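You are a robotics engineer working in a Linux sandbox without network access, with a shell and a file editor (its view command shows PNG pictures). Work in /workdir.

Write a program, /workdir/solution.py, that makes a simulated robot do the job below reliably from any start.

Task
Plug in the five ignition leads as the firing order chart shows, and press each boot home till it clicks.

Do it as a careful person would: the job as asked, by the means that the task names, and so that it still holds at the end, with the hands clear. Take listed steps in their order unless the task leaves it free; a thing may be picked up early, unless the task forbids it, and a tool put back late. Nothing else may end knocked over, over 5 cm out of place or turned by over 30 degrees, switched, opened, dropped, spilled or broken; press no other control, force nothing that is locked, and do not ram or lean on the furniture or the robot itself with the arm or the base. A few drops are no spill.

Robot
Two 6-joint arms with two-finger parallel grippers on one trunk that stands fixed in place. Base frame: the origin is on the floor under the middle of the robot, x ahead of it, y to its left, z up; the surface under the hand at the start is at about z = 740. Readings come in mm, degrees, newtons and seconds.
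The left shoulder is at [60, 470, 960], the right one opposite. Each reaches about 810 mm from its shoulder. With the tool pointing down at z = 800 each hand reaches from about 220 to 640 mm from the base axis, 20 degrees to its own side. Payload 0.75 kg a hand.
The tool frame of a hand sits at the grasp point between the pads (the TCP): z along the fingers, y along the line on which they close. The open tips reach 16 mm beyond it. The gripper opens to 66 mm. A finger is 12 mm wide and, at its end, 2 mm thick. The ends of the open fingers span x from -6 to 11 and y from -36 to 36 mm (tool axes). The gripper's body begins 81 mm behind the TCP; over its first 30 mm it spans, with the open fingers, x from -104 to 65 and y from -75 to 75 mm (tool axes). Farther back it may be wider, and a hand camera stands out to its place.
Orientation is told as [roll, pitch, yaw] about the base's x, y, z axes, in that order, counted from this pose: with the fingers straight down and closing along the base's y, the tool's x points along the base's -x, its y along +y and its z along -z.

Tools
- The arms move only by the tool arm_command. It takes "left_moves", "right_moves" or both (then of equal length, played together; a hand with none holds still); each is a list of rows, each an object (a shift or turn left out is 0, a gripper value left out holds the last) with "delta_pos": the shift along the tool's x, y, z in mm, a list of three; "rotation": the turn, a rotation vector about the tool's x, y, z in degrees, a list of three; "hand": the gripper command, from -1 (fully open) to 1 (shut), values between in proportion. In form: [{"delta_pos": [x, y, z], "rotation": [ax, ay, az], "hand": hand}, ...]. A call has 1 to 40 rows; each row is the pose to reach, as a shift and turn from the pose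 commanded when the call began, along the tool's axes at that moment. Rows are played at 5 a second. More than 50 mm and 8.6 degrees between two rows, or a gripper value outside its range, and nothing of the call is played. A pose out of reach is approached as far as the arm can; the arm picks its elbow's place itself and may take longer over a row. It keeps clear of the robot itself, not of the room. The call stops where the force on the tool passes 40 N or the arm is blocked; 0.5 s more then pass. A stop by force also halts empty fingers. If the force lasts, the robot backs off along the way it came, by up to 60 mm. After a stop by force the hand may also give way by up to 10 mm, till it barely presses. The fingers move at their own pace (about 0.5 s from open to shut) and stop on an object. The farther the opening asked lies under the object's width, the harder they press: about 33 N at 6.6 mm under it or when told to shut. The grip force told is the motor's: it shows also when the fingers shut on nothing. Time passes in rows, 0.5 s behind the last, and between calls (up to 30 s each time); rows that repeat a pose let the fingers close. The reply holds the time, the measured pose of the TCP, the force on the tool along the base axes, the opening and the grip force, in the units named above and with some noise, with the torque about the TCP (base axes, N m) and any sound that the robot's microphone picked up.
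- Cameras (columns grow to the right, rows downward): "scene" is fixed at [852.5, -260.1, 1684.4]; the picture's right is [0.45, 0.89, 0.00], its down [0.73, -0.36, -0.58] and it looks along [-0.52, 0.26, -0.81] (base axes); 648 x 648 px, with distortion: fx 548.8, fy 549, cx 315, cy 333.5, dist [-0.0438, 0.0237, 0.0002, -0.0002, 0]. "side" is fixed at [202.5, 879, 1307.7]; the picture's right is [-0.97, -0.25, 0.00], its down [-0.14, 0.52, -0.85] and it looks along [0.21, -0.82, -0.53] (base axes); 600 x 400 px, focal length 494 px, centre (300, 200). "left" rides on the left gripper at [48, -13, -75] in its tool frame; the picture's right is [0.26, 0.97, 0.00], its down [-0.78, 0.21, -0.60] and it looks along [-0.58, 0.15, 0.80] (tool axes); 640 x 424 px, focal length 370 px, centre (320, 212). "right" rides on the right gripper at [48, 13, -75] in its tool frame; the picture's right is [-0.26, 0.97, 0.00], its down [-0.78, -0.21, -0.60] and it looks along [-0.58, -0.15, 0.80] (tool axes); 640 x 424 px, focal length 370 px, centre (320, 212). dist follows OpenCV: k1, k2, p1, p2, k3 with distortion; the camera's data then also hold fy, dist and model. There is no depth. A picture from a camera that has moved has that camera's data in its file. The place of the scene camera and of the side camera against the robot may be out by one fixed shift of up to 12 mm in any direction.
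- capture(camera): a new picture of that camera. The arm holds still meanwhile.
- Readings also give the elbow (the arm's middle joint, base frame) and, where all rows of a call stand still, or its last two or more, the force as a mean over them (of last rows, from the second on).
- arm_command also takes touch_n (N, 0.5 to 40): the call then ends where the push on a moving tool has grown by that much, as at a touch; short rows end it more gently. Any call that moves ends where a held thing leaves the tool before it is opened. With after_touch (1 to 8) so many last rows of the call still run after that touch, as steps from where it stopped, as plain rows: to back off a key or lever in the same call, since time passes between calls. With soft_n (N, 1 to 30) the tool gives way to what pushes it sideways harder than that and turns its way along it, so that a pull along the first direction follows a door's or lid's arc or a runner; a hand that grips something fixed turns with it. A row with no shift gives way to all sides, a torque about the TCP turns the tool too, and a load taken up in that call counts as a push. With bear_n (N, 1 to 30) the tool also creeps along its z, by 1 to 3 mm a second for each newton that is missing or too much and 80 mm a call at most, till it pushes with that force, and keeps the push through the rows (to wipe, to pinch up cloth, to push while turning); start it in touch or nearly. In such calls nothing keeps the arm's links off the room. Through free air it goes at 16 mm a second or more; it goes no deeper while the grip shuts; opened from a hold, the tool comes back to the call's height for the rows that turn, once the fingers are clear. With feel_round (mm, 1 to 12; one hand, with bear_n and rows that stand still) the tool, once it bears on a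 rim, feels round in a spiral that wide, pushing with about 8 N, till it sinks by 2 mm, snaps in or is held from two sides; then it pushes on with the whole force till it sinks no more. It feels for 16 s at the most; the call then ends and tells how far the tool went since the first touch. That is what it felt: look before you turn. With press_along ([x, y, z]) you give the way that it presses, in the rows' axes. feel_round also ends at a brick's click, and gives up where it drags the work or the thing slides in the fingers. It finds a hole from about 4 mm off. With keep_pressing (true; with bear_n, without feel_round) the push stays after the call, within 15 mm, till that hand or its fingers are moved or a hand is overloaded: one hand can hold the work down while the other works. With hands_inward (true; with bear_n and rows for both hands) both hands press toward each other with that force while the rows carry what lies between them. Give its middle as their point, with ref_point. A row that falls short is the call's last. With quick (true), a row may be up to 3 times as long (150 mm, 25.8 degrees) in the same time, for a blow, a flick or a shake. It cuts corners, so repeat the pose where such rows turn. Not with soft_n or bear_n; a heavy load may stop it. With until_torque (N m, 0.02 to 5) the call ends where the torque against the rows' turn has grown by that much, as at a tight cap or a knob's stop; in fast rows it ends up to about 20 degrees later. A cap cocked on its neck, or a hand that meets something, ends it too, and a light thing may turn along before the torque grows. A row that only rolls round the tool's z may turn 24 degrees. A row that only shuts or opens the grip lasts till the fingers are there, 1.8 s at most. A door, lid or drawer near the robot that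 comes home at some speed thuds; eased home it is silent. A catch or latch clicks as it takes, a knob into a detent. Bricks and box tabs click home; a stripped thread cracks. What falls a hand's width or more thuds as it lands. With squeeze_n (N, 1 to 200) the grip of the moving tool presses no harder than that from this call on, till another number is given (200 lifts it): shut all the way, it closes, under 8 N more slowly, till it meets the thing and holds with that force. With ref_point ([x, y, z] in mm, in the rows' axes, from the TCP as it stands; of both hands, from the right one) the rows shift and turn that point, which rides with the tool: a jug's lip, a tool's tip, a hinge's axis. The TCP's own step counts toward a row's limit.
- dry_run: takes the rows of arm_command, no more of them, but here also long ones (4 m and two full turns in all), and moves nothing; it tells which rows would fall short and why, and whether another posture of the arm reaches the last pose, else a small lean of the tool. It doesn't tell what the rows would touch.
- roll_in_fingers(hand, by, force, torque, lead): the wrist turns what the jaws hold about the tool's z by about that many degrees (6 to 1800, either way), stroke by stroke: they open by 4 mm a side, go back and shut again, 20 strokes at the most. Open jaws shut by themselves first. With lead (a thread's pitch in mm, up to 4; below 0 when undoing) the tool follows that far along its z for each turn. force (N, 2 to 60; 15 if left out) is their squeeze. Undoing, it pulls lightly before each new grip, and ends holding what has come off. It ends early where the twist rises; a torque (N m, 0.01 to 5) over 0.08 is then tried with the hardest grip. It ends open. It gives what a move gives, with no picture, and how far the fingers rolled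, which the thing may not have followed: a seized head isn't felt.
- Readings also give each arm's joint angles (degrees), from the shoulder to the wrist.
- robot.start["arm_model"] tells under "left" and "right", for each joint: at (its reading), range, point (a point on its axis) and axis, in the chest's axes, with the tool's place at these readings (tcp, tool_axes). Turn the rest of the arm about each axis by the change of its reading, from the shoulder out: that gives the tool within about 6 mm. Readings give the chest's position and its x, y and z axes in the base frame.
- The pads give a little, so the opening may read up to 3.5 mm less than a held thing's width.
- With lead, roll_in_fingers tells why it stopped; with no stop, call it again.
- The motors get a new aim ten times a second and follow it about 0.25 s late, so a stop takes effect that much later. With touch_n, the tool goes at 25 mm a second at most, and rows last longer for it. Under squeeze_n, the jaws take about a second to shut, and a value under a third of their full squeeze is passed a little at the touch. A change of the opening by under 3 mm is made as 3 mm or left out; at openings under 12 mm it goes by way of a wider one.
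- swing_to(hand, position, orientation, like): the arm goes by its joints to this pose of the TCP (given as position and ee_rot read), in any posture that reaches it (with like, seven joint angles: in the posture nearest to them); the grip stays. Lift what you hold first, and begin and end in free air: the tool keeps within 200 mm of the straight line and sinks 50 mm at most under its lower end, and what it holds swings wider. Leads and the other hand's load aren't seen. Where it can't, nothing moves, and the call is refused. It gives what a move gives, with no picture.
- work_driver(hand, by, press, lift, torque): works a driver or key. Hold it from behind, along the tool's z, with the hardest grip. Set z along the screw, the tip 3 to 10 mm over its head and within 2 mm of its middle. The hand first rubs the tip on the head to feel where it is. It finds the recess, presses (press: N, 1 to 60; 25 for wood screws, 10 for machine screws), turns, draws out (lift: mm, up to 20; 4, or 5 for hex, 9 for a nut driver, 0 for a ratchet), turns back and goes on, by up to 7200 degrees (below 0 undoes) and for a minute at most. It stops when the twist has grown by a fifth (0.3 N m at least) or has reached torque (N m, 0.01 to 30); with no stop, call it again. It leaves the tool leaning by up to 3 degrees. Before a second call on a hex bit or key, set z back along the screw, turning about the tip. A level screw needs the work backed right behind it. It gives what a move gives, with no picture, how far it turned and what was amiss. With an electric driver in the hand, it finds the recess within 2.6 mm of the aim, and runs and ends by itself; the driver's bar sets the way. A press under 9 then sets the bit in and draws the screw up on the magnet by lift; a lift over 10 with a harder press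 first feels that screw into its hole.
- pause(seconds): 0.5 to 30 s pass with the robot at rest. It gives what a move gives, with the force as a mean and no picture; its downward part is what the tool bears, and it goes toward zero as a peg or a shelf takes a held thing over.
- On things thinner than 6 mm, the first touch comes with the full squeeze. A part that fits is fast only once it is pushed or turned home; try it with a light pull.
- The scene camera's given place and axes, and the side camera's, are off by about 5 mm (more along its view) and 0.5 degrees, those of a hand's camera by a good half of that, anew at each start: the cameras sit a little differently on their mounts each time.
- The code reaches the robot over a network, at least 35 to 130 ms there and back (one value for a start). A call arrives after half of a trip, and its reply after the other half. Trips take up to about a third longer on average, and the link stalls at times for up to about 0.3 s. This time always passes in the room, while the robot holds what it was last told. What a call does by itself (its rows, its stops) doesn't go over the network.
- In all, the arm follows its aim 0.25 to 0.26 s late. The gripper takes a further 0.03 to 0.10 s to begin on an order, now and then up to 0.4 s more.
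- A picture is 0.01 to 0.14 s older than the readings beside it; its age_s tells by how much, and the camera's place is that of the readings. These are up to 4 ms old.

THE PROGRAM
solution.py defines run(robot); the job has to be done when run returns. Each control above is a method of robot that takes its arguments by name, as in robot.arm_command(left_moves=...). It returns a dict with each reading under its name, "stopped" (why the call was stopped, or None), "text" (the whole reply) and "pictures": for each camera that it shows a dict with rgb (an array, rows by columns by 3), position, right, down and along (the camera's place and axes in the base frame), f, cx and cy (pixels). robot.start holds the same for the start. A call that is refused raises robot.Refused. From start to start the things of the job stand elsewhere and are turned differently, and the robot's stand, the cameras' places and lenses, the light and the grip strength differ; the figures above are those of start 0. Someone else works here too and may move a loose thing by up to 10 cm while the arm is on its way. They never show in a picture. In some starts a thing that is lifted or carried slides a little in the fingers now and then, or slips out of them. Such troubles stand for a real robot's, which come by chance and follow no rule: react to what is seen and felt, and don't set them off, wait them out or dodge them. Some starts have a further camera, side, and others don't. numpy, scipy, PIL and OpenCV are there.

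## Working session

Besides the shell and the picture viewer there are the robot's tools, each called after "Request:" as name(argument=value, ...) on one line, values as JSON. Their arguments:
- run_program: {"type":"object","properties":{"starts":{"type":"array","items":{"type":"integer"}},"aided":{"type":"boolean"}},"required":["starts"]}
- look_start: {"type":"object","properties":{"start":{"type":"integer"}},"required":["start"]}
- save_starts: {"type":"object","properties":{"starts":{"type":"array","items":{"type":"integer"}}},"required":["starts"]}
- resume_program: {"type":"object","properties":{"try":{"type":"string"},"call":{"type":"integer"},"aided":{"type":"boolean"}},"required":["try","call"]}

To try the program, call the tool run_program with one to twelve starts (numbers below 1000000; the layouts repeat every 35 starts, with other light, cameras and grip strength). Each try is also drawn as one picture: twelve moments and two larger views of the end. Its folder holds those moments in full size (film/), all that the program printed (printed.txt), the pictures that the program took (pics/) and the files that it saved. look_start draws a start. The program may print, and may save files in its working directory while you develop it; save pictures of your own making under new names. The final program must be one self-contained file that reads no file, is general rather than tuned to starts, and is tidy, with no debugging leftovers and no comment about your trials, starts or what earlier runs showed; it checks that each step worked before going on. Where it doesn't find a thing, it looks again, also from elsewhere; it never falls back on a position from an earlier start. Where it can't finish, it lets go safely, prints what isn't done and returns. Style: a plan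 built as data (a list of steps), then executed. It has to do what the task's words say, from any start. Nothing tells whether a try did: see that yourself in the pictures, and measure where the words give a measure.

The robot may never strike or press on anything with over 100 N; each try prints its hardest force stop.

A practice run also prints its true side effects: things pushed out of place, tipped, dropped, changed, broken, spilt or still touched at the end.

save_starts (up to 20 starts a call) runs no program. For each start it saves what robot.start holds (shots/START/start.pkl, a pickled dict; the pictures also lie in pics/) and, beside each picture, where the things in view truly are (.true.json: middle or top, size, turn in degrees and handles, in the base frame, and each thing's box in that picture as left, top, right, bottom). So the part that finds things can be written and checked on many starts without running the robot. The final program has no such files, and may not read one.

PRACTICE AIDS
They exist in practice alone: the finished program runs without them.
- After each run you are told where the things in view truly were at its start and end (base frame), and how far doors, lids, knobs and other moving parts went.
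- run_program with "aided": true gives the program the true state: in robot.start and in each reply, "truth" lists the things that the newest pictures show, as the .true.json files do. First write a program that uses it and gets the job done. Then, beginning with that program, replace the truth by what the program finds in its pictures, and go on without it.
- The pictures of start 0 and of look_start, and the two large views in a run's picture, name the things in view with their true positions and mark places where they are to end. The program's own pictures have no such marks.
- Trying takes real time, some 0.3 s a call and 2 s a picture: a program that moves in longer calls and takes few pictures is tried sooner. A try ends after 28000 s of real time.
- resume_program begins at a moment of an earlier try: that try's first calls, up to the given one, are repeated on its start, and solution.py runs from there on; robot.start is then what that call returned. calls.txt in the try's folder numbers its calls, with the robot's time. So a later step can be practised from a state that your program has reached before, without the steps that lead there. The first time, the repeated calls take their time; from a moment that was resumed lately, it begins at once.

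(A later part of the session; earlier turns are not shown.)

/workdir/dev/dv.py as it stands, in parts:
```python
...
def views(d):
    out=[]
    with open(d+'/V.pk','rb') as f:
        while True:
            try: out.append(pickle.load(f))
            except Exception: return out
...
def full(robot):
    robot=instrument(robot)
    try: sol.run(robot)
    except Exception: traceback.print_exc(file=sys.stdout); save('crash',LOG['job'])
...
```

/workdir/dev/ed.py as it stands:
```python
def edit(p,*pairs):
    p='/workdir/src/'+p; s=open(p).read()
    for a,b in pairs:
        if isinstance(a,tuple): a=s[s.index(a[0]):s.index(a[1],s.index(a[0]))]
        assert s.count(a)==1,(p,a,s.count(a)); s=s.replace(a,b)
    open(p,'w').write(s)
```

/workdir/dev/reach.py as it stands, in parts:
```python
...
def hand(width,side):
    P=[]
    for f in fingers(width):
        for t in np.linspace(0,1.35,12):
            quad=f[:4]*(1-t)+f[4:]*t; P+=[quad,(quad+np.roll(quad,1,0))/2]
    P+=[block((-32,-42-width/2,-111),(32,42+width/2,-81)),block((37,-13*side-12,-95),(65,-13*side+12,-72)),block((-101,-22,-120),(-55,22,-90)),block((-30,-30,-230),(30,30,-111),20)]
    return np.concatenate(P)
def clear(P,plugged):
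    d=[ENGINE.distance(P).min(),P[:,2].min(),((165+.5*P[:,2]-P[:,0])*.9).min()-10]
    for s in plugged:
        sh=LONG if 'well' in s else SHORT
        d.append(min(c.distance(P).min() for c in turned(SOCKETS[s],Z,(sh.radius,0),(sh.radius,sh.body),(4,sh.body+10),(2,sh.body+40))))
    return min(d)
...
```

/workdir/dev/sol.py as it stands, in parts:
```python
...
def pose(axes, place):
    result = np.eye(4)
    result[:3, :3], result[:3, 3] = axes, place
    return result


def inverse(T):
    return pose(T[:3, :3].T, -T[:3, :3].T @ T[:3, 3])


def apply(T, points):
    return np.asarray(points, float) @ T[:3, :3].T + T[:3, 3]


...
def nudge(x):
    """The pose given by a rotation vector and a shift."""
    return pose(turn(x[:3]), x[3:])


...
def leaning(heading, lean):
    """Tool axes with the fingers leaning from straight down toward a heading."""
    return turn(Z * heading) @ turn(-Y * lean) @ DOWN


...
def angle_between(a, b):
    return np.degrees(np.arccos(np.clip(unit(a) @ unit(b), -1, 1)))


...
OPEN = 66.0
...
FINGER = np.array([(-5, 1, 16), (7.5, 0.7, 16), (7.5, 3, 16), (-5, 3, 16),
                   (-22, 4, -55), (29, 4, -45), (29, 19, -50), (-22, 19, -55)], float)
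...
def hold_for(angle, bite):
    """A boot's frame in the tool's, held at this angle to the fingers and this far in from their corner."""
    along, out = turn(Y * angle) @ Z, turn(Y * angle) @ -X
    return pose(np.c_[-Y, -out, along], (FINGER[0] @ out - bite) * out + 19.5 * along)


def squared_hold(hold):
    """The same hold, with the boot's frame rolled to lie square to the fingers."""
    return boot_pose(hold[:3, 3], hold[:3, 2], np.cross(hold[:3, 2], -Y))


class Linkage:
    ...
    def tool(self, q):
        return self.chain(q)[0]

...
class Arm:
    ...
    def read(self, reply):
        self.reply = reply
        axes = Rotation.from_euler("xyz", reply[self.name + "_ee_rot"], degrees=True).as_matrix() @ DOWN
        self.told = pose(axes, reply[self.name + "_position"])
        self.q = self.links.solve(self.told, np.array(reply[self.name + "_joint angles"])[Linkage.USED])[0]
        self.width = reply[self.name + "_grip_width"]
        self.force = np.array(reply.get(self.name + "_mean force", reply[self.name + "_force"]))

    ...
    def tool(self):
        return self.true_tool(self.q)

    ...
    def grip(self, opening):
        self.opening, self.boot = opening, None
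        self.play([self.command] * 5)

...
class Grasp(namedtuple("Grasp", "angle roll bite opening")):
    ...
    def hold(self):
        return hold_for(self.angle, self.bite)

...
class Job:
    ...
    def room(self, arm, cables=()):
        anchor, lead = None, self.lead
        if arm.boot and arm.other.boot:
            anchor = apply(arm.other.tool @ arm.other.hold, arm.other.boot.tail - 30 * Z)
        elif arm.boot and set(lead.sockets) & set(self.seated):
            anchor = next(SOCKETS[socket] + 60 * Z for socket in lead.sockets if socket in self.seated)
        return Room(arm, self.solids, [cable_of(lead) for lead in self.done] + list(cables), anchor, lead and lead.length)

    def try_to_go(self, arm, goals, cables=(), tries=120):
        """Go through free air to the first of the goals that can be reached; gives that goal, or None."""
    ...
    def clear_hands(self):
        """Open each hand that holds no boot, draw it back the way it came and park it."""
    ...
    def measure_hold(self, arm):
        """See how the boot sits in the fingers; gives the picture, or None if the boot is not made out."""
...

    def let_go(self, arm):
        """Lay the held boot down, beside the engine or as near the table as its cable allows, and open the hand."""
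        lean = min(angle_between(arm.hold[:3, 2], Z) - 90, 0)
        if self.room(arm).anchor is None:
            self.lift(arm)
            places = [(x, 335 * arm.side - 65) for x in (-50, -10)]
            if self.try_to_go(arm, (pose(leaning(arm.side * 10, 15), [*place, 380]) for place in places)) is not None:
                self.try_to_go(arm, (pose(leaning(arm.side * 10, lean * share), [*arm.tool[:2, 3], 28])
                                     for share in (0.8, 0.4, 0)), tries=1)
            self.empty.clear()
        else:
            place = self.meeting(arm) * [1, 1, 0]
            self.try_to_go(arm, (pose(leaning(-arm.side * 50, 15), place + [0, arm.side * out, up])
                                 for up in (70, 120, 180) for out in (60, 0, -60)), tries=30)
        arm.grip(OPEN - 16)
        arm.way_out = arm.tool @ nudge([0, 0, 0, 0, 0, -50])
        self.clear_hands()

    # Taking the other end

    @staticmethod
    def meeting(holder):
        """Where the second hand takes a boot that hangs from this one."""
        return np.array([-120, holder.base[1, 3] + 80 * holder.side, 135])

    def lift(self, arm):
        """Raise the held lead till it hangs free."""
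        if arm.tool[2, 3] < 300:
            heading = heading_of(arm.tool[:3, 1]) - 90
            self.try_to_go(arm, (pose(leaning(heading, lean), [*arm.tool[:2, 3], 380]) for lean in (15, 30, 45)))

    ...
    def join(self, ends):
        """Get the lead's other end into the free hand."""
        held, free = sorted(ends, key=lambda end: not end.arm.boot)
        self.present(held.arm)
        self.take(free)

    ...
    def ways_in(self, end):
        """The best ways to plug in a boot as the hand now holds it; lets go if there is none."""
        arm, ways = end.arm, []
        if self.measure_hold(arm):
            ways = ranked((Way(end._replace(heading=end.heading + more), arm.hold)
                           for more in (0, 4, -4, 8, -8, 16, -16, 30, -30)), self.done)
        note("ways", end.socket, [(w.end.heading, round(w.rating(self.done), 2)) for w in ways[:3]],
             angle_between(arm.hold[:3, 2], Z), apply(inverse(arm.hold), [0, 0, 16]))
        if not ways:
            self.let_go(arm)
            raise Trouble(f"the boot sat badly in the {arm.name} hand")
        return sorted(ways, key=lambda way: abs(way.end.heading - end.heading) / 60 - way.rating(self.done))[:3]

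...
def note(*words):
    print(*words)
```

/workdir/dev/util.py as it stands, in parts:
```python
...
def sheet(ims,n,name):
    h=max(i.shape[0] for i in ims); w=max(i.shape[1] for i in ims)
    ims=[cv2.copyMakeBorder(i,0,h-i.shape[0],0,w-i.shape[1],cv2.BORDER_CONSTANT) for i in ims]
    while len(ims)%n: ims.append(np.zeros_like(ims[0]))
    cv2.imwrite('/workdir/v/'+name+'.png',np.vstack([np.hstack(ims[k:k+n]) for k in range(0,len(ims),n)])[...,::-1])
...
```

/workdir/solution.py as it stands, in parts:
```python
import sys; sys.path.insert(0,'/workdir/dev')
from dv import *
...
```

```bash
cd /workdir/dev; cat > /tmp/e3.py <<'E'
import sys; sys.path.insert(0,'/workdir/dev')
from ed import edit
edit('f_job.py',
(('    def let_go(self','    # Taking the other end'),'''    def let_go(self, arm):
        """Lay the held boot down, beside the engine or as near the table as its cable allows, and open the hand."""
        anchor = self.room(arm).anchor
        if anchor is None:
            self.lift(arm)
            self.empty.clear()
            lean, heading = min(angle_between(arm.hold[:3, 2], Z) - 90, 0), 10 * arm.side
            over = self.try_to_go(arm, (pose(leaning(heading, 15), [x, 335 * arm.side - 65, 380]) for x in (-50, -10)))
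            goals = [] if over is None else [pose(leaning(heading, lean * share), [*over[:2, 3], 28]) for share in (0.7, 0)]
        else:
            goals = [pose(leaning(-arm.side * heading, 15), [self.meeting(arm)[0], anchor[1] + arm.side * out, up])
                     for up in (45, 90, 140, 190) for out in (170, 120, 220) for heading in (30, 60)]
        self.try_to_go(arm, goals, tries=20)
        note("let go", arm.tool[:3, 3])
        arm.grip(OPEN - 16)
        arm.way_out = arm.tool @ nudge([0, 0, 0, 0, 0, -50])
        self.clear_hands()

'''),
('''        if self.measure_hold(arm):
''','''        if self.measure_hold(arm) and bite_of(arm.hold) > 2.5:
'''),
("angle_between(arm.hold[:3, 2], Z), apply(inverse(arm.hold), [0, 0, 16]))","angle_between(arm.hold[:3, 2], Z), bite_of(arm.hold), inverse(arm.hold)[2, 3])"),
)
edit('d_arm.py',
('''def squared_hold(''','''def bite_of(hold):
    return -apply(inverse(hold), FINGER[0])[1]


def squared_hold('''))
E
python3 /tmp/e3.py; sh build.sh; python3 -c "
import sol; print(sol.bite_of(sol.hold_for(55,7.5)),sol.bite_of(sol.hold_for(90,3)))"
cat > strip.py <<'E'
"""Build the final program: src without the development notes."""
import ast,glob,re
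s=''.join(open(f).read().rstrip('\n')+'\n\n\n' for f in sorted(glob.glob('/workdir/src/[a-y]*.py')))
lines=s.split('\n'); kill=set()
for n in ast.walk(ast.parse(s)):
    if isinstance(n,ast.Expr) and isinstance(n.value,ast.Call) and getattr(n.value.func,'id','')=='note' or \
       isinstance(n,ast.Assign) and getattr(n.targets[0],'attr','')=='parts':
        kill|=set(range(n.lineno-1,n.end_lineno))
s=re.sub(r'\n{4,}','\n\n\n','\n'.join(l for k,l in enumerate(lines) if k not in kill)).rstrip('\n')+'\n'
compile(s,'x','exec'); open('/workdir/dev/final.py','w').write(s); print(len(s.split('\n')),'lines; longest',max(map(len,s.split('\n'))))
E
python3 strip.py; cat > /workdir/dev/devsol.py <<'E'
import sys; sys.path.insert(0,'/workdir/dev')
from dv import *
def run(robot): full(robot)
E
cp devsol.py ../solution.py; python3 -m pyflakes final.py 2>&1 | head
```

```text
7.500000000000002 3.0
1717 lines; longest 126
python3.13: No module named pyflakes
```

Request:
run_program(starts=[45,50,51,54,41,42,43,55])

```text
start 45: the program ran to its end; ended at 1122 s after 765 calls; force stops 0; side effects: none; picture: runs/034_start45/film.png
truly, at the start (base frame, mm): red ignition lead middle [367.0, 418.0, 744.0]; red short boot middle [242.0, 399.0, 748.0], turned 110.0 degrees; red long boot middle [248.0, 346.0, 749.0], turned 110.0 degrees; red ignition lead middle [467.0, 224.0, 744.0]; red short boot middle [346.0, 259.0, 748.0], turned 85.0 degrees; red long boot middle [330.0, 208.0, 749.0], turned 85.0 degrees; red ignition lead middle [463.0, -395.0, 746.0]; red short boot middle [360.0, -325.0, 748.0], turned 67.0 degrees; red long boot middle [337.0, -347.0, 749.0], turned 55.0 degrees; red ignition lead middle [442.0, -465.0, 744.0]; red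 short boot middle [327.0, -415.0, 748.0], turned 78.0 degrees; red long boot middle [304.0, -458.0, 749.0], turned 77.0 degrees; black ignition lead middle [202.0, 63.0, 744.0]; black short boot middle [206.0, 220.0, 748.0], turned -1.0 degrees; black short boot middle [199.0, -94.0, 748.0], turned 179.0 degrees; firing order chart middle [664.0, -64.0, 873.0], turned -94.0 degrees
truly, at the end (base frame, mm): red ignition lead middle [431.0, -101.0, 949.0]; red short boot middle [374.0, -16.0, 843.0], turned -7.0 degrees; red long boot middle [458.0, -177.0, 811.0], turned 18.0 degrees; red ignition lead middle [392.0, -5.0, 949.0]; red short boot middle [322.0, -17.0, 844.0], turned 112.0 degrees; red long boot middle [458.0, -8.0, 811.0], turned -76.0 degrees; red ignition lead middle [417.0, -33.0, 952.0]; red short boot middle [374.0, 36.0, 843.0], turned 130.0 degrees; red long boot middle [458.0, -92.0, 812.0], turned 89.0 degrees; red ignition lead middle [391.0, 78.0, 949.0]; red short boot middle [322.0, 36.0, 843.0], turned 30.0 degrees; red long boot middle [458.0, 78.0, 811.0], turned -89.0 degrees; black ignition lead middle [347.0, -65.0, 928.0]; black short boot middle [348.0, 10.0, 843.0], turned 111.0 degrees; black short boot middle [348.0, -140.0, 863.0], turned -29.0 degrees

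start 50: the program ran to its end; ended at 619 s after 330 calls; force stops 9, the hardest at 62 N; side effects: spark lead is still touched; picture: runs/034_start50/film.png
truly, at the start (base frame, mm): red ignition lead middle [523.0, 265.0, 746.0]; red short boot middle [459.0, 364.0, 749.0], turned -139.0 degrees; red long boot middle [408.0, 338.0, 749.0], turned -117.0 degrees; red ignition lead middle [477.0, 202.0, 756.0]; red short boot middle [394.0, 211.0, 748.0], turned 53.0 degrees; red long boot middle [352.0, 176.0, 749.0], turned 57.0 degrees; red ignition lead middle [534.0, -265.0, 762.0]; red short boot middle [414.0, -254.0, 749.0], turned -96.0 degrees; red long boot middle [399.0, -276.0, 751.0], turned -83.0 degrees; red ignition lead middle [491.0, -342.0, 744.0]; red short boot middle [367.0, -379.0, 748.0], turned 115.0 degrees; red long boot middle [387.0, -427.0, 749.0], turned 114.0 degrees; black ignition lead middle [352.0, -67.0, 744.0]; black short boot middle [367.0, 90.0, 748.0], turned -5.0 degrees; black short boot middle [338.0, -223.0, 748.0], turned 174.0 degrees
truly, at the end (base frame, mm): red ignition lead middle [526.0, 265.0, 746.0]; red short boot middle [459.0, 363.0, 749.0], turned -137.0 degrees; red long boot middle [426.0, 356.0, 749.0], turned -129.0 degrees; red ignition lead middle [446.0, 56.0, 899.0]; red short boot middle [421.0, -16.0, 844.0], turned -69.0 degrees; red long boot middle [558.0, -7.0, 813.0], turned -37.0 degrees; red ignition lead middle [534.0, -265.0, 762.0]; red short boot middle [414.0, -254.0, 749.0], turned -96.0 degrees; red long boot middle [399.0, -276.0, 751.0], turned -83.0 degrees; red ignition lead middle [529.0, -28.0, 953.0]; red short boot middle [474.0, 36.0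, 843.0], turned 22.0 degrees; red long boot middle [558.0, -92.0, 811.0], turned 83.0 degrees; black ignition lead middle [352.0, -67.0, 744.0]; black short boot middle [367.0, 90.0, 748.0], turned -5.0 degrees; black short boot middle [338.0, -223.0, 748.0], turned 174.0 degrees; firing order chart middle [762.0, -123.0, 873.0], turned -91.0 degrees

start 51: the program ran to its end; ended at 907 s after 561 calls; force stops 0; side effects: none; picture: runs/034_start51/film.png
truly, at the start (base frame, mm): red ignition lead middle [368.0, 333.0, 747.0]; red short boot middle [281.0, 428.0, 748.0], turned 46.0 degrees; red long boot middle [235.0, 378.0, 749.0], turned 53.0 degrees; red ignition lead middle [361.0, 310.0, 749.0]; red short boot middle [249.0, 259.0, 748.0], turned -79.0 degrees; red long boot middle [259.0, 229.0, 753.0], turned -18.0 degrees; red ignition lead middle [457.0, -245.0, 744.0]; red short boot middle [332.0, -223.0, 748.0], turned 92.0 degrees; red long boot middle [322.0, -276.0, 749.0], turned 92.0 degrees; red ignition lead middle [476.0, -497.0, 744.0]; red short boot middle [370.0, -427.0, 748.0], turned 68.0 degrees; red long boot middle [340.0, -471.0, 749.0], turned 68.0 degrees; black ignition lead middle [236.0, -35.0, 744.0]; black short boot middle [266.0, 119.0, 748.0], turned -11.0 degrees; black short boot middle [206.0, -189.0, 748.0], turned 169.0 degrees; firing order chart middle [678.0, -31.0, 873.0], turned -92.0 degrees
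truly, at the end (base frame, mm): red ignition lead middle [428.0, -52.0, 949.0]; red short boot middle [374.0, 34.0, 843.0], turned 0.0 degrees; red long boot middle [458.0, -128.0, 811.0], turned 2.0 degrees; red ignition lead middle [406.0, 324.0, 747.0]; red short boot middle [289.0, 364.0, 748.0], turned -122.0 degrees; red long boot middle [277.0, 326.0, 752.0], turned -62.0 degrees; red ignition lead middle [478.0, 57.0, 901.0]; red short boot middle [374.0, 87.0, 843.0], turned 130.0 degrees; red long boot middle [458.0, -42.0, 811.0], turned 97.0 degrees; red ignition lead middle [402.0, 51.0, 951.0]; red short boot middle [322.0, 34.0, 843.0], turned 30.0 degrees; red long boot middle [458.0, 42.0, 812.0], turned -118.0 degrees; black ignition lead middle [349.0, -13.0, 931.0]; black short boot middle [348.0, 60.0, 843.0], turned 5.0 degrees; black short boot middle [348.0, -90.0, 863.0], turned 4.0 degrees

start 54: the program ran to its end; ended at 881 s after 558 calls; force stops 0; side effects: none; picture: runs/034_start54/film.png
truly, at the start (base frame, mm): red ignition lead middle [400.0, 356.0, 745.0]; red short boot middle [299.0, 432.0, 748.0], turned 65.0 degrees; red long boot middle [264.0, 390.0, 749.0], turned 66.0 degrees; red ignition lead middle [489.0, 346.0, 749.0]; red short boot middle [376.0, 386.0, 749.0], turned -101.0 degrees; red long boot middle [358.0, 320.0, 754.0], turned -73.0 degrees; red ignition lead middle [384.0, -288.0, 744.0]; red short boot middle [265.0, -247.0, 748.0], turned 81.0 degrees; red long boot middle [245.0, -297.0, 749.0], turned 81.0 degrees; red ignition lead middle [523.0, -424.0, 744.0]; red short boot middle [430.0, -338.0, 748.0], turned 59.0 degrees; red long boot middle [393.0, -376.0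, 749.0], turned 59.0 degrees; black ignition lead middle [250.0, -30.0, 744.0]; black short boot middle [235.0, 126.0, 748.0], turned 6.0 degrees; black short boot middle [266.0, -186.0, 748.0], turned -175.0 degrees; firing order chart middle [691.0, 63.0, 873.0], turned -92.0 degrees
truly, at the end (base frame, mm): red ignition lead middle [483.0, -50.0, 949.0]; red short boot middle [424.0, 34.0, 843.0], turned -8.0 degrees; red long boot middle [508.0, -127.0, 811.0], turned 35.0 degrees; red ignition lead middle [456.0, 40.0, 953.0]; red short boot middle [373.0, 34.0, 843.0], turned 119.0 degrees; red long boot middle [508.0, 43.0, 811.0], turned 105.0 degrees; red ignition lead middle [478.0, 24.0, 953.0]; red short boot middle [424.0, 86.0, 843.0], turned 45.0 degrees; red long boot middle [508.0, -43.0, 811.0], turned 90.0 degrees; red ignition lead middle [451.0, 122.0, 951.0]; red short boot middle [372.0, 86.0, 843.0], turned 38.0 degrees; red long boot middle [508.0, 127.0, 811.0], turned 145.0 degrees; black ignition lead middle [397.0, -13.0, 931.0]; black short boot middle [398.0, 60.0, 843.0], turned -20.0 degrees; black short boot middle [398.0, -90.0, 863.0], turned 16.0 degrees

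start 41: the program ran to its end; ended at 810 s after 507 calls; force stops 0; side effects: none; picture: runs/034_start41/film.png
truly, at the start (base frame, mm): red ignition lead middle [414.0, 407.0, 744.0]; red short boot middle [287.0, 405.0, 748.0], turned 102.0 degrees; red long boot middle [287.0, 352.0, 749.0], turned 102.0 degrees; red ignition lead middle [465.0, 225.0, 747.0]; red short boot middle [351.0, 274.0, 748.0], turned 73.0 degrees; red long boot middle [324.0, 227.0, 749.0], turned 73.0 degrees; red ignition lead middle [461.0, -198.0, 781.0]; red short boot middle [351.0, -227.0, 748.0], turned 116.0 degrees; red long boot middle [364.0, -279.0, 749.0], turned 115.0 degrees; red ignition lead middle [381.0, -279.0, 744.0]; red short boot middle [262.0, -322.0, 748.0], turned 122.0 degrees; red long boot middle [279.0, -372.0, 749.0], turned 121.0 degrees; black ignition lead middle [294.0, 1.0, 744.0]; black short boot middle [315.0, 157.0, 748.0], turned -8.0 degrees; black short boot middle [273.0, -154.0, 748.0], turned 172.0 degrees; firing order chart middle [695.0, -92.0, 873.0], turned -85.0 degrees
truly, at the end (base frame, mm): red ignition lead middle [446.0, 32.0, 947.0]; red short boot middle [372.0, 33.0, 843.0], turned 177.0 degrees; red long boot middle [508.0, 43.0, 811.0], turned -75.0 degrees; red ignition lead middle [451.0, 93.0, 948.0]; red short boot middle [372.0, 86.0, 843.0], turned -83.0 degrees; red long boot middle [508.0, 128.0, 811.0], turned 142.0 degrees; red ignition lead middle [441.0, -84.0, 904.0]; red short boot middle [424.0, 34.0, 843.0], turned 63.0 degrees; red long boot middle [508.0, -127.0, 812.0], turned 38.0 degrees; red ignition lead middle [476.0, 21.0, 953.0]; red short boot middle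 [424.0, 86.0, 843.0], turned 29.0 degrees; red long boot middle [508.0, -43.0, 811.0], turned 90.0 degrees; black ignition lead middle [402.0, -14.0, 931.0]; black short boot middle [398.0, 60.0, 843.0], turned -14.0 degrees; black short boot middle [398.0, -90.0, 863.0], turned 16.0 degrees

start 42: the program ran to its end; ended at 870 s after 544 calls; force stops 0; side effects: none; picture: runs/034_start42/film.png
truly, at the start (base frame, mm): red ignition lead middle [550.0, 439.0, 744.0]; red short boot middle [429.0, 400.0, 748.0], turned 119.0 degrees; red long boot middle [444.0, 349.0, 749.0], turned 119.0 degrees; red ignition lead middle [530.0, 174.0, 744.0]; red short boot middle [429.0, 220.0, 748.0], turned 56.0 degrees; red long boot middle [390.0, 184.0, 749.0], turned 56.0 degrees; red ignition lead middle [510.0, -365.0, 744.0]; red short boot middle [408.0, -289.0, 748.0], turned 65.0 degrees; red long boot middle [375.0, -332.0, 749.0], turned 65.0 degrees; red ignition lead middle [546.0, -492.0, 744.0]; red short boot middle [456.0, -402.0, 748.0], turned 57.0 degrees; red long boot middle [418.0, -439.0, 749.0], turned 56.0 degrees; black ignition lead middle [363.0, -73.0, 744.0]; black short boot middle [372.0, 84.0, 748.0], turned -3.0 degrees; black short boot middle [355.0, -230.0, 748.0], turned 177.0 degrees; firing order chart middle [727.0, -42.0, 873.0], turned -93.0 degrees
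truly, at the end (base frame, mm): red ignition lead middle [497.0, -8.0, 945.0]; red short boot middle [422.0, -16.0, 843.0], turned -169.0 degrees; red long boot middle [558.0, -7.0, 811.0], turned -53.0 degrees; red ignition lead middle [486.0, 34.0, 944.0]; red short boot middle [422.0, 36.0, 843.0], turned -152.0 degrees; red long boot middle [558.0, 78.0, 811.0], turned 97.0 degrees; red ignition lead middle [529.0, -31.0, 953.0]; red short boot middle [474.0, 36.0, 843.0], turned 32.0 degrees; red long boot middle [558.0, -93.0, 811.0], turned 82.0 degrees; red ignition lead middle [523.0, -98.0, 951.0]; red short boot middle [474.0, -16.0, 843.0], turned 69.0 degrees; red long boot middle [558.0, -178.0, 812.0], turned 74.0 degrees; black ignition lead middle [449.0, -64.0, 931.0]; black short boot middle [448.0, 10.0, 843.0], turned -60.0 degrees; black short boot middle [448.0, -140.0, 863.0], turned 21.0 degrees

start 43: the program ran to its end; ended at 2077 s after 1220 calls; force stops 10, the hardest at 60 N; side effects: none; picture: runs/034_start43/film.png
truly, at the start (base frame, mm): red ignition lead middle [455.0, 410.0, 746.0]; red short boot middle [367.0, 501.0, 748.0], turned 54.0 degrees; red long boot middle [328.0, 466.0, 749.0], turned 48.0 degrees; red ignition lead middle [444.0, 334.0, 745.0]; red short boot middle [318.0, 338.0, 748.0], turned 100.0 degrees; red long boot middle [315.0, 285.0, 749.0], turned 99.0 degrees; red ignition lead middle [462.0, -158.0, 747.0]; red short boot middle [331.0, -162.0, 748.0], turned 118.0 degrees; red long boot middle [347.0, -213.0, 749.0], turned 120.0 degrees; red ignition lead middle [375.0, -397.0, 744.0]; red short boot middle [275.0, -319.0, 748.0], turned 64.0 degrees; red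 long boot middle [242.0, -361.0, 749.0], turned 63.0 degrees; black ignition lead middle [223.0, 2.0, 744.0]; black short boot middle [201.0, 157.0, 748.0], turned 8.0 degrees; black short boot middle [245.0, -154.0, 748.0], turned -172.0 degrees; firing order chart middle [664.0, -43.0, 873.0], turned -88.0 degrees
truly, at the end (base frame, mm): red ignition lead middle [404.0, 397.0, 746.0]; red short boot middle [361.0, 511.0, 749.0], turned -150.0 degrees; red long boot middle [331.0, 507.0, 749.0], turned -139.0 degrees; red ignition lead middle [430.0, 30.0, 943.0]; red short boot middle [374.0, 84.0, 844.0], turned 16.0 degrees; red long boot middle [458.0, -77.0, 811.0], turned -3.0 degrees; red ignition lead middle [372.0, 169.0, 927.0]; red short boot middle [322.0, 136.0, 843.0], turned 5.0 degrees; red long boot middle [458.0, 178.0, 811.0], turned -141.0 degrees; red ignition lead middle [378.0, 132.0, 919.0]; red short boot middle [327.0, 154.0, 838.0], turned 123.0 degrees; red long boot middle [458.0, 8.0, 813.0], turned 105.0 degrees; black ignition lead middle [223.0, 2.0, 744.0]; black short boot middle [201.0, 157.0, 748.0], turned 8.0 degrees; black short boot middle [245.0, -154.0, 748.0], turned -172.0 degrees

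start 55: the program ran to its end; ended at 1318 s after 818 calls; force stops 0; side effects: none; picture: runs/034_start55/film.png
truly, at the start (base frame, mm): red ignition lead middle [465.0, 444.0, 744.0]; red short boot middle [338.0, 436.0, 748.0], turned 105.0 degrees; red long boot middle [340.0, 383.0, 749.0], turned 105.0 degrees; red ignition lead middle [349.0, 299.0, 744.0]; red short boot middle [250.0, 373.0, 748.0], turned 60.0 degrees; red long boot middle [213.0, 334.0, 749.0], turned 60.0 degrees; red ignition lead middle [447.0, -185.0, 745.0]; red short boot middle [322.0, -159.0, 748.0], turned 91.0 degrees; red long boot middle [312.0, -217.0, 750.0], turned 82.0 degrees; red ignition lead middle [371.0, -256.0, 746.0]; red short boot middle [251.0, -294.0, 748.0], turned 120.0 degrees; red long boot middle [266.0, -345.0, 749.0], turned 119.0 degrees; black ignition lead middle [239.0, -45.0, 744.0]; black short boot middle [262.0, 110.0, 748.0], turned -8.0 degrees; black short boot middle [216.0, -201.0, 748.0], turned 171.0 degrees; firing order chart middle [614.0, 75.0, 873.0], turned -91.0 degrees
truly, at the end (base frame, mm): red ignition lead middle [349.0, -124.0, 753.0]; red short boot middle [258.0, -50.0, 750.0], turned 50.0 degrees; red long boot middle [267.0, -19.0, 753.0], turned 10.0 degrees; red ignition lead middle [391.0, 156.0, 944.0]; red short boot middle [322.0, 136.0, 843.0], turned -136.0 degrees; red long boot middle [458.0, 177.0, 811.0], turned -53.0 degrees; red ignition lead middle [420.0, 68.0, 952.0]; red short boot middle [374.0, 136.0, 843.0], turned 85.0 degrees; red long boot middle [458.0, 7.0, 811.0], turned 98.0 degrees; red ignition lead middle [415.0, -4.0, 949.0]; red short boot middle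 [374.0, 83.0, 844.0], turned 135.0 degrees; red long boot middle [458.0, -78.0, 811.0], turned 90.0 degrees; black ignition lead middle [357.0, 32.0, 928.0]; black short boot middle [348.0, 110.0, 843.0], turned 10.0 degrees; black short boot middle [348.0, -40.0, 863.0], turned 15.0 degrees
```

```bash
cd /workdir/runs; for s in 45 50 51 54 41 42 43 55; do echo "--- $s"; grep -n '^[a-z][a-z 0-9]*: \|@[0-9]* [a-z][a-z 0-9]*: \|Traceback\|plugged\|thud\|pop\|let go' 034_start$s/log.txt | cut -c1-190; done
```

```text
--- 45
42:red lead 3: the boot has slid in the left hand
49:let go [-119.39 30.16 46.1 ]
50:red lead 3: the boot sat badly in the left hand
297:black lead: the boot has slid in the right hand
304:let go [-117.96 21.64 90.39]
305:black lead: the boot sat badly in the left hand
414:All five leads are plugged in.
--- 50
85:red lead 4: the right arm finds no free way
93:red lead 4: the right arm finds no free way
101:red lead 4: the right arm finds no free way
109:red lead 4: the right arm finds no free way
117:red lead 4: the right arm finds no free way
125:red lead 4: the right arm finds no free way
133:red lead 4: the right arm finds no free way
141:red lead 4: the right arm finds no free way
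144:let go [-51.09 269.86 27.96]
207:red lead 2: the left arm was stopped: stopped in row 5 (left hand): the force on the tool passed its limit at 49 N (the readings are from after the stop); the commanded pose is now the m
210:the hands: the left arm was stopped: stopped in row 3 (left hand): the force on the tool passed its limit at 62 N (the readings are from after the stop); the commanded pose is now the me
213:the hands: the left arm was stopped: stopped in row 3 (left hand): the force on the tool passed its limit at 52 N (the readings are from after the stop); the commanded pose is now the me
216:the hands: the left arm was stopped: stopped in row 3 (left hand): the force on the tool passed its limit at 50 N (the readings are from after the stop); the commanded pose is now the me
219:the hands: the left arm was stopped: stopped in row 3 (left hand): the force on the tool passed its limit at 61 N (the readings are from after the stop); the commanded pose is now the me
222:the hands: the left arm was stopped: stopped in row 3 (left hand): the force on the tool passed its limit at 61 N (the readings are from after the stop); the commanded pose is now the me
225:the hands: the left arm was stopped: stopped in row 3 (left hand): the force on the tool passed its limit at 52 N (the readings are from after the stop); the commanded pose is now the me
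228:the hands: the left arm was stopped: stopped in row 3 (left hand): the force on the tool passed its limit at 51 N (the readings are from after the stop); the commanded pose is now the me
231:the hands: the left arm was stopped: stopped in row 3 (left hand): the force on the tool passed its limit at 51 N (the readings are from after the stop); the commanded pose is now the me
232:Not plugged in: well 1, well 4, tower 1, tower 4, centre tower, coil
--- 51
57:red lead 3: the boot has slid in the right hand
272:red lead 1: the hanging boot is not to be seen
279:red lead 1: the hanging boot is not to be seen
286:red lead 1: the hanging boot is not to be seen
293:red lead 1: the hanging boot is not to be seen
300:red lead 1: the hanging boot is not to be seen
307:red lead 1: the hanging boot is not to be seen
314:red lead 1: the hanging boot is not to be seen
321:red lead 1: the hanging boot is not to be seen
324:let go [-49.8 269.33 28.25]
325:Not plugged in: well 1, tower 1
--- 54
26:red lead 3: the boot slipped out of the right hand
323:All five leads are plugged in.
--- 41
260:let go [-120.25 224.41 45.37]
261:red lead 1: the boot sat badly in the left hand
313:All five leads are plugged in.
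--- 42
267:let go [-118.51 306.99 44.52]
268:red lead 1: the boot sat badly in the left hand
329:All five leads are plugged in.
--- 43
157:red lead 2: the left hand did not close on the boot alone
169:red lead 2: the left hand did not close on the boot alone
181:red lead 2: the left hand did not close on the boot alone
194:red lead 2: the left hand did not close on the boot alone
206:red lead 2: the left hand did not close on the boot alone
226:red lead 2: the left arm was stopped: stopped in row 12 (left hand): the force on the tool passed its limit at 40 N (the readings are from after the stop); the commanded pose is now the 
241:red lead 2: the right arm was stopped: out of reach
253:red lead 2: the right arm was stopped: out of reach
257:the hands: the left arm was stopped: stopped in row 4 (left hand): the force on the tool passed its limit at 40 N (the readings are from after the stop); the commanded pose is now the me
260:let go [-117.35 142.68 92.63]
262:let go [ -48.77 -397.45 27.99]
270:black lead: the right arm was stopped: out of reach
282:black lead: the right arm was stopped: out of reach
340:black lead: the boot is no longer where it was
398:black lead: the boot is no longer where it was
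458:black lead: the right arm was stopped: out of reach
518:black lead: the right arm was stopped: out of reach
578:black lead: the right arm was stopped: out of reach
597:black lead: the boot is no longer where it was
616:red lead 1: the left hand did not close on the boot alone
650:red lead 1: the boot has slid in the left hand
676:red lead 1: the left arm was stopped: stopped in row 8 (left hand): the force on the tool passed its limit at 50 N (the readings are from after the stop); the commanded pose is now the m
679:the hands: the left arm was stopped: stopped in row 3 (left hand): the force on the tool passed its limit at 49 N (the readings are from after the stop); the commanded pose is now the me
682:the hands: the left arm was stopped: stopped in row 3 (left hand): the force on the tool passed its limit at 60 N (the readings are from after the stop); the commanded pose is now the me
685:the hands: the left arm was stopped: stopped in row 3 (left hand): the force on the tool passed its limit at 56 N (the readings are from after the stop); the commanded pose is now the me
688:the hands: the left arm was stopped: stopped in row 3 (left hand): the force on the tool passed its limit at 56 N (the readings are from after the stop); the commanded pose is now the me
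691:the hands: the left arm was stopped: stopped in row 3 (left hand): the force on the tool passed its limit at 57 N (the readings are from after the stop); the commanded pose is now the me
694:the hands: the left arm was stopped: stopped in row 3 (left hand): the force on the tool passed its limit at 56 N (the readings are from after the stop); the commanded pose is now the me
696:  [1220 arm_command] {'stopped': 'stopped in row 3 (left hand): the force on the tool passed its limit at 50 N (the readings are from after the stop); the commanded pose is now the measu
697:the hands: the left arm was stopped: stopped in row 3 (left hand): the force on the tool passed its limit at 50 N (the readings are from after the stop); the commanded pose is now the me
698:Not plugged in: well 2, tower 2, centre tower, coil
--- 55
109:red lead 4: the boot has slid in the right hand
179:red lead 2: the boot has slid in the left hand
184:let go [-118.63 144.03 91.01]
185:red lead 2: the boot sat badly in the left hand
189:  [326 arm_command] {'heard': 'pop'}
195:red lead 2: the hanging boot is not to be seen
202:red lead 2: the hanging boot is not to be seen
209:red lead 2: the hanging boot is not to be seen
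216:red lead 2: the hanging boot is not to be seen
223:red lead 2: the hanging boot is not to be seen
230:red lead 2: the hanging boot is not to be seen
233:let go [ -49.71 -398.5 27.57]
294:black lead: the boot does not click in coil
318:black lead: the boot does not click in coil
404:black lead: the boot does not find coil
447:red lead 1: the boot slipped out of the left hand
490:red lead 1: the boot has slid in the left hand
516:Not plugged in: well 2, tower 2
```

```bash
cd /workdir/runs; grep -v 'push \|cal ' 034_start50/log.txt | sed -n '1,200p' | cut -c1-250 | awk 'NR<=75 || NR>=118' | head -150
```

```text
== the engine find_bearings call 0 t=0 cpu=0
== the left arm calibrate call 2 t=5 cpu=2
== the right arm calibrate call 19 t=34 cpu=5
== the order choose_order call 39 t=69 cpu=7
order [[('left', 'tower 3', -67.5, 60), ('right', 'well 3', 60.0, 49)], [('left', 'tower 4', -30.0, 60), ('right', 'well 4', 52.5, 49)], [('right', 'tower 2', 0.0, 60), ('left', 'well 2', -75.0, 49)], [('right', 'coil', -7.5, 55), ('left', 'centre to
== the hands clear_hands call 39 t=69 cpu=18
== red lead 3 fetch call 39 t=69 cpu=18
v11@41 survey right 40 [(1.0, 1.0, [ -48.45, -429.83, 9.63]), (0.29, 0.71, [ -35.33, -282.73, 11.8 ])]
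v12@46 refind [-0.72 -0.37 -0. 0.24 0.16 -0.54] [0.95]
v13@50 refind [-0.48 -0.04 -0. 0.31 0.03 0.06] [0.83]
grasp Grasp(angle=np.int64(49), roll=0, bite=7.5, opening=34.0)
width 16.4
== red lead 3 join call 54 t=97 cpu=19
v14@59 hang [(0.71, [-162.86, -45.88, 130.18], [-0.19, -0.26, -0.95])]
hang offset [ 98.33 60.47 -218.47]
v15@63 hang [(0.92, [-121.28, -48.89, 135.5 ], [-0.18, -0.26, -0.95])]
v16@65 hang [(0.71, [-119.47, -48.21, 135.87], [-0.2 , -0.25, -0.95])]
options [(0.8, -78), (0.76, -68), (0.67, -88), (0.6, -119), (0.49, -98)]
v17@67 refind [ 0. -0.15 -0. -0.39 2.11 -1.32] [0.97]
v18@70 refind [-0.66 -0.08 -0. -0.08 1.11 -0.34] [0.86]
v19@73 refind [-0.28 0.06 -0. 0.13 0.92 -0.43] [0.72]
width 15.6
== red lead 3 approach call 74 t=135 cpu=22
v20@75 hold right [-1.92 -0.34 0. -0.17 0.35 -0.9 ] 0.73 [86, 38, 31, 45, 37, 48] 16.4
ways well 3 [(60.0, 0.66), (64.0, 0.66), (68.0, 0.66)] 50.92 7.44 -18.33
v21@76 hold left [-0.49 -0.64 -0.04 -0.46 0.29 -1.11] 0.57 [54, 17, 54, 17, 21, 17] 15.6
ways tower 3 [(-67.5, 1), (-71.5, 1), (-75.5, 1)] 60.49 9.16 -18.33
== red lead 3 plug call 78 t=142 cpu=22
v22@82 hold left [-0.02 0.42 -0. 0.16 -0.1 0.01] 0.6 [56, 32, 33, 37, 25, 30] 15.6
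engine [-0.07 0.09 0.1 -0.59 -0.37 -0.13] 128 0.44 [0.37 0.16 0.16]
  [96 arm_command] {'heard': 'snap'}
pressed tower 3 [0. 0. 0.] [ 0.25 -0.43 -14.81] [ 0.49 0.06 -14.81] snap
== red lead 3 plug call 100 t=174 cpu=23
v23@103 hold right [ 0.36 0.28 0. -0.01 0.68 -0.23] 0.79 [93, 36, 41, 50, 42, 51] 16.4
engine [-0.03 0.14 0.04 -0.15 0.01 0.68] 67 0.55 [-0.37 -0.65 -0.04]
  [123 arm_command] {'heard': 'snap'}
pressed well 3 [0. 0. 0.] [ 0.15 -0.71 -40.19] [ -0.54 -0.48 -40.19] snap
== red lead 4 fetch call 127 t=212 cpu=23
v24@129 survey right 40 [(0.29, 0.67, [ -35.49, -283.17, 11.52])]
v25@133 survey left 14 [(0.84, 0.79, [-51.79, 199.95, 8.5 ])]
v26@137 refind [ 1.55 -0.05 -0. -0.02 0.46 0.21] [0.99]
v27@140 refind [ 0.1 0.01 -0. -0.13 0.13 -0.11] [0.94]
grasp Grasp(angle=np.int64(67), roll=0, bite=7.5, opening=34.0)
width 14.4
== red lead 4 join call 144 t=232 cpu=24
v28@149 hang [(0.83, [-105.09, 129.76, 136.81], [-0.41, -0.5 , -0.77])]
hang offset [ 84.64 48.78 -302.61]
v29@151 hang [(1.0, [-106.56, 127.66, 137.44], [-0.41, -0.54, -0.74])]
v30@153 hang [(1.0, [-105.21, 128.54, 137.33], [-0.42, -0.52, -0.74])]
options []
red lead 4: the right arm finds no free way
== the hands clear_hands call 153 t=0 cpu=29
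== red lead 4 join call 154 t=262 cpu=29
v31@158 hang [(0.81, [-105.55, 129.4 , 136.59], [-0.41, -0.51, -0.76])]
hang offset [ 85.57 47.93 -303.31]
v32@160 hang [(1.0, [-106.36, 127.85, 137.64], [-0.41, -0.54, -0.74])]
v33@162 hang [(0.99, [-105.15, 128.53, 137.43], [-0.42, -0.52, -0.75])]
options []
red lead 4: the right arm finds no free way
== the hands clear_hands call 162 t=0 cpu=34
== red lead 4 join call 163 t=286 cpu=34
v34@167 hang [(0.8, [-105.4 , 130.08, 136.3 ], [-0.41, -0.5 , -0.76])]
hang offset [ 85.44 49.28 -303.9 ]
v35@169 hang [(0.42, [-106.26, 128.01, 136.55], [-0.32, -0.42, -0.85])]
v36@171 hang [(0.92, [-105.03, 127.35, 137.57], [-0.44, -0.43, -0.79])]
options []
red lead 4: the right arm finds no free way
== the hands clear_hands call 171 t=0 cpu=38
== red lead 4 join call 172 t=310 cpu=38
v37@176 hang [(0.89, [-105.33, 129.22, 136.81], [-0.41, -0.52, -0.75])]
hang offset [ 85.92 48.82 -302.23]
v38@178 hang [(1.0, [-106.36, 127.8 , 137.57], [-0.41, -0.54, -0.74])]
v39@180 hang [(1.0, [-105.36, 128.49, 137.39], [-0.42, -0.52, -0.74])]
options []
red lead 4: the right arm finds no free way
v58@243 refind [-3.02 -0.91 -0. -0.73 9.75 1.89] [0.72]
v59@246 refind [ 1.84 -0.27 -0.07 0.24 1.22 0.07] [0.66, 0.71]
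grasp Grasp(angle=np.int64(52), roll=0, bite=7.5, opening=24.0)
width 17.2
== red lead 2 join call 250 t=485 cpu=63
v60@255 hang [(0.92, [-106.04, 169.52, 147.98], [ 0.34, 0.09, -0.94])]
hang offset [ 29.48 73.84 -200.6 ]
v61@259 hang [(0.97, [-124.58, 163.64, 136.2 ], [ 0.35, 0.11, -0.93])]
v62@261 hang [(0.99, [-119.99, 166.75, 135.6 ], [ 0.34, 0.09, -0.94])]
options [(0.49, 105), (0.32, 114), (0.21, 57), (0.18, 95), (0.09, 47)]
v63@263 refind [ 0.55 0.14 0. -0.36 4.14 -0.59] [0.84]
v64@266 refind [-0.77 -0.17 -0. 0.05 -0.63 0.18] [0.8]
v65@268 refind [ -1.02 -0.83 -98.2 0.21 -2.08 0.03] [0.59, 0.59]
width 14.8
== red lead 2 approach call 269 t=524 cpu=66
v66@270 hold left [-3.32 -0.01 -0. -0.29 -1.19 1.07] 0.73 [88, 40, 46, 88, 46, 88] 17.2
ways well 2 [(-83.0, 0.58), (-79.0, 0.57), (-75.0, 0.56)] 55.32 5.45 -19.99
v67@271 hold right [-1.23 -0.37 0. -0.07 -1.55 0.98] 0.6 [58, 22, 31, 41, 31, 35] 14.8
ways tower 2 [(0.0, 1.0), (4.0, 1.0), (-4.0, 1.0)] 61.23 7.09 -20.28
== red lead 2 plug call 273 t=536 cpu=68
v68@278 hold right [-0.16 0.42 -0. 0.08 0.67 0.4 ] 0.64 [62, 63, 63, 36, 43, 34] 14.8
engine [-0.14 -0.16 0.02 0.72 -0.49 0.37] 129 0.4 [-0.56 -0.45 0.1 ]
  [292 arm_command] {'heard': 'snap'}
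pressed tower 2 [0. 0. 0.] [ -0.14 0.74 -14.89] [ -0.14 0.74 -14.89] snap
== red lead 2 plug call 296 t=570 cpu=68
v69@298 hold left [-0.76 -0.06 -0. 0.01 0.28 0.2 ] 0.76 [91, 89, 91, 38, 67, 54] 16.8
engine [-0.06 -0. 0.01 -0.47 -0.79 0.41] 76 0.46 [0.34 0.7 0.55]
  [318 arm_command] {'heard': 'snap'}
pressed well 2 [0. 0. 0.] [ 0.67 -0.39 -40.64] [ 0.55 0.55 -40.64] snap
  [322 arm_command] {'stopped': 'stopped in row 5 (left hand): the force on the tool passed its limit at 49 N (the readings are from after the stop); the commanded pose is now the measured one'}
red lead 2: the left arm was stopped: stopped in row 5 (left hand): the force on the tool passed its limit at 49 N (the readings are from after the stop); the commanded pose is now the measured one
== the hands clear_hands call 322 t=604 cpu=69
  [323 arm_command] {'stopped': 'stopped in row 3 (left hand): the force on the tool passed its limit at 62 N (the readings are from after the stop); the commanded pose is now the measured one'}
the hands: the left arm was stopped: stopped in row 3 (left hand): the force on the tool passed its limit at 62 N (the readings are from after the stop); the commanded pose is now the measured one
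== the hands clear_hands call 323 t=605 cpu=69
  [324 arm_command] {'stopped': 'stopped in row 3 (left hand): the force on the tool passed its limit at 52 N (the readings are from after the stop); the commanded pose is now the measured one'}
the hands: the left arm was stopped: stopped in row 3 (left hand): the force on the tool passed its limit at 52 N (the readings are from after the stop); the commanded pose is now the measured one
== the hands clear_hands call 324 t=607 cpu=69
  [325 arm_command] {'stopped': 'stopped in row 3 (left hand): the force on the tool passed its limit at 50 N (the readings are from after the stop); the commanded pose is now the measured one'}
the hands: the left arm was stopped: stopped in row 3 (left hand): the force on the tool passed its limit at 50 N (the readings are from after the stop); the commanded pose is now the measured one
== the hands clear_hands call 325 t=609 cpu=69
  [326 arm_command] {'stopped': 'stopped in row 3 (left hand): the force on the tool passed its limit at 61 N (the readings are from after the stop); the commanded pose is now the measured one'}
the hands: the left arm was stopped: stopped in row 3 (left hand): the force on the tool passed its limit at 61 N (the readings are from after the stop); the commanded pose is now the measured one
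== the hands clear_hands call 326 t=611 cpu=69
  [327 arm_command] {'stopped': 'stopped in row 3 (left hand): the force on the tool passed its limit at 61 N (the readings are from after the stop); the commanded pose is now the measured one'}
the hands: the left arm was stopped: stopped in row 3 (left hand): the force on the tool passed its limit at 61 N (the readings are from after the stop); the commanded pose is now the measured one
== the hands clear_hands call 327 t=613 cpu=69
  [328 arm_command] {'stopped': 'stopped in row 3 (left hand): the force on the tool passed its limit at 52 N (the readings are from after the stop); the commanded pose is now the measured one'}
the hands: the left arm was stopped: stopped in row 3 (left hand): the force on the tool passed its limit at 52 N (the readings are from after the stop); the commanded pose is now the measured one
== the hands clear_hands call 328 t=615 cpu=69
  [329 arm_command] {'stopped': 'stopped in row 3 (left hand): the force on the tool passed its limit at 51 N (the readings are from after the stop); the commanded pose is now the measured one'}
the hands: the left arm was stopped: stopped in row 3 (left hand): the force on the tool passed its limit at 51 N (the readings are from after the stop); the commanded pose is now the measured one
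== the hands clear_hands call 329 t=617 cpu=69
  [330 arm_command] {'stopped': 'stopped in row 3 (left hand): the force on the tool passed its limit at 51 N (the readings are from after the stop); the commanded pose is now the measured one'}
the hands: the left arm was stopped: stopped in row 3 (left hand): the force on the tool passed its limit at 51 N (the readings are from after the stop); the commanded pose is now the measured one
Not plugged in: well 1, well 4, tower 1, tower 4, centre tower, coil
```

View /workdir/runs/034_start50/film.png

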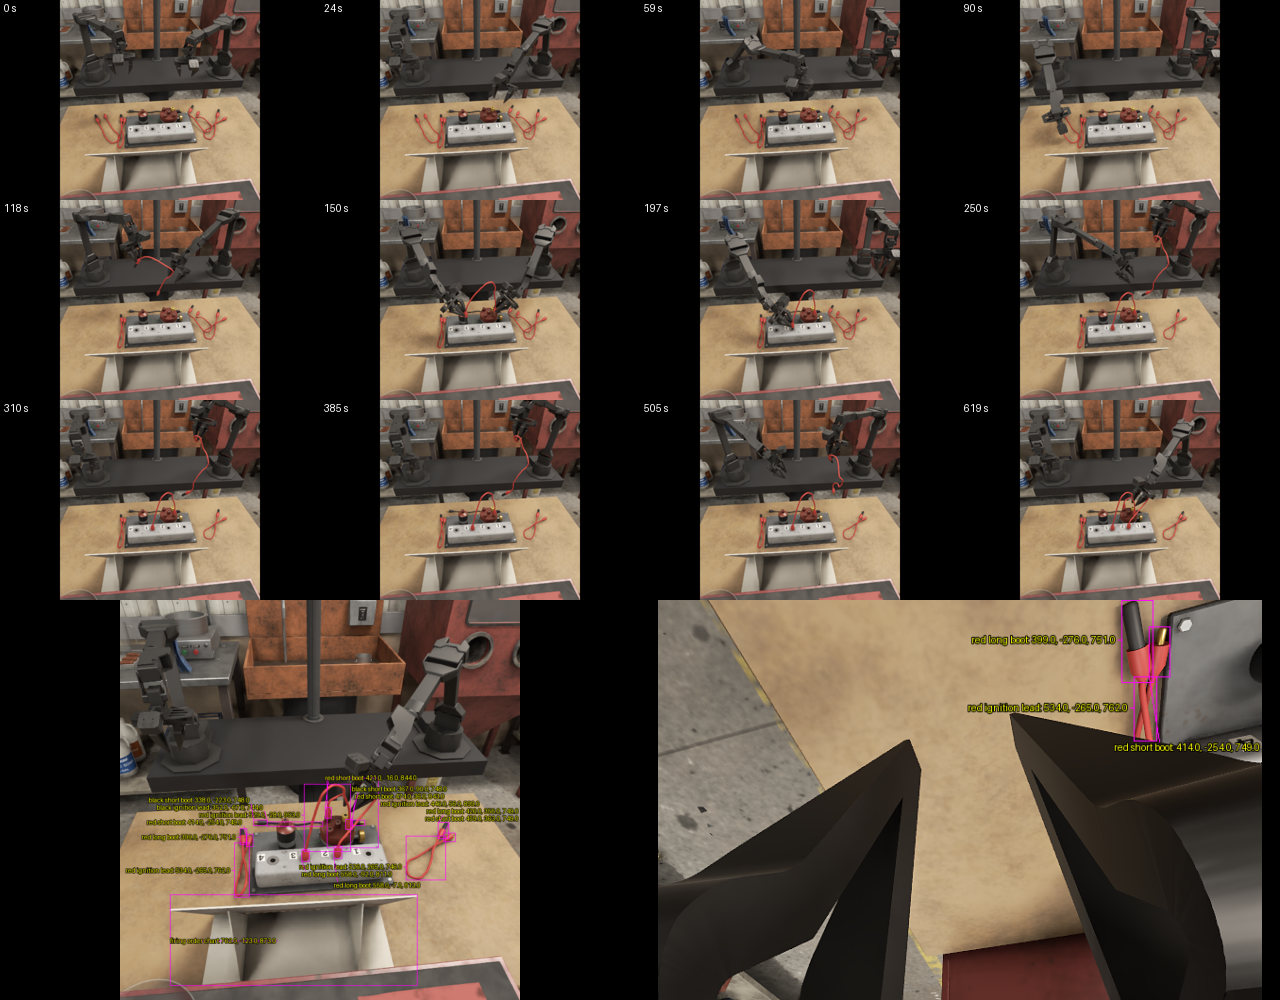

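```bash
cd /workdir/runs; ls 034_start50/film 034_start50 | head -40; cat ../dev/sv.py; cd ../dev; python3 - <<'E'
from util import *
from dv import views
import glob
V=views('/workdir/runs/034_start50')
f=sorted(glob.glob('/workdir/runs/034_start50/film/*'))
ims=[V[i][2] for i in (66,67,68,69)]
for g in f[-4:]:
    im=cv2.imread(g)[...,::-1]; print(g,im.shape)
im=cv2.imread([g for g in f if 'end' not in g][-1])[...,::-1]
sheet(ims,2,'a')
E
```

```text
034_start50:
V.pk
calls.txt
film
film.png
log.txt
pics
printed.txt
rec.pk
solution.py
st

034_start50/film:
00_0s.png
01_24s.png
02_59s.png
03_90s.png
04_118s.png
05_150s.png
06_197s.png
07_250s.png
08_310s.png
09_385s.png
10_505s.png
11_619s.png
import sys; from dv import *; from util import sheet
d='/workdir/runs/'+sys.argv[1]; V=views(d); k=float(sys.argv[3]) if len(sys.argv)>3 else .7
idx=eval('np.r_['+sys.argv[2]+']')
ims=[]
for i in idx:
    im=cv2.resize(V[i][2],None,fx=k,fy=k,interpolation=cv2.INTER_AREA); cv2.putText(im,str(V[i][0]),(4,18),0,.6,(255,255,0),2); ims.append(im)
sheet(ims,min(len(ims),max(2,int(2.3/k))),'a')
/workdir/runs/034_start50/film/08_310s.png (400, 640, 3)
/workdir/runs/034_start50/film/09_385s.png (400, 640, 3)
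/workdir/runs/034_start50/film/10_505s.png (400, 640, 3)
/workdir/runs/034_start50/film/11_619s.png (400, 640, 3)
```

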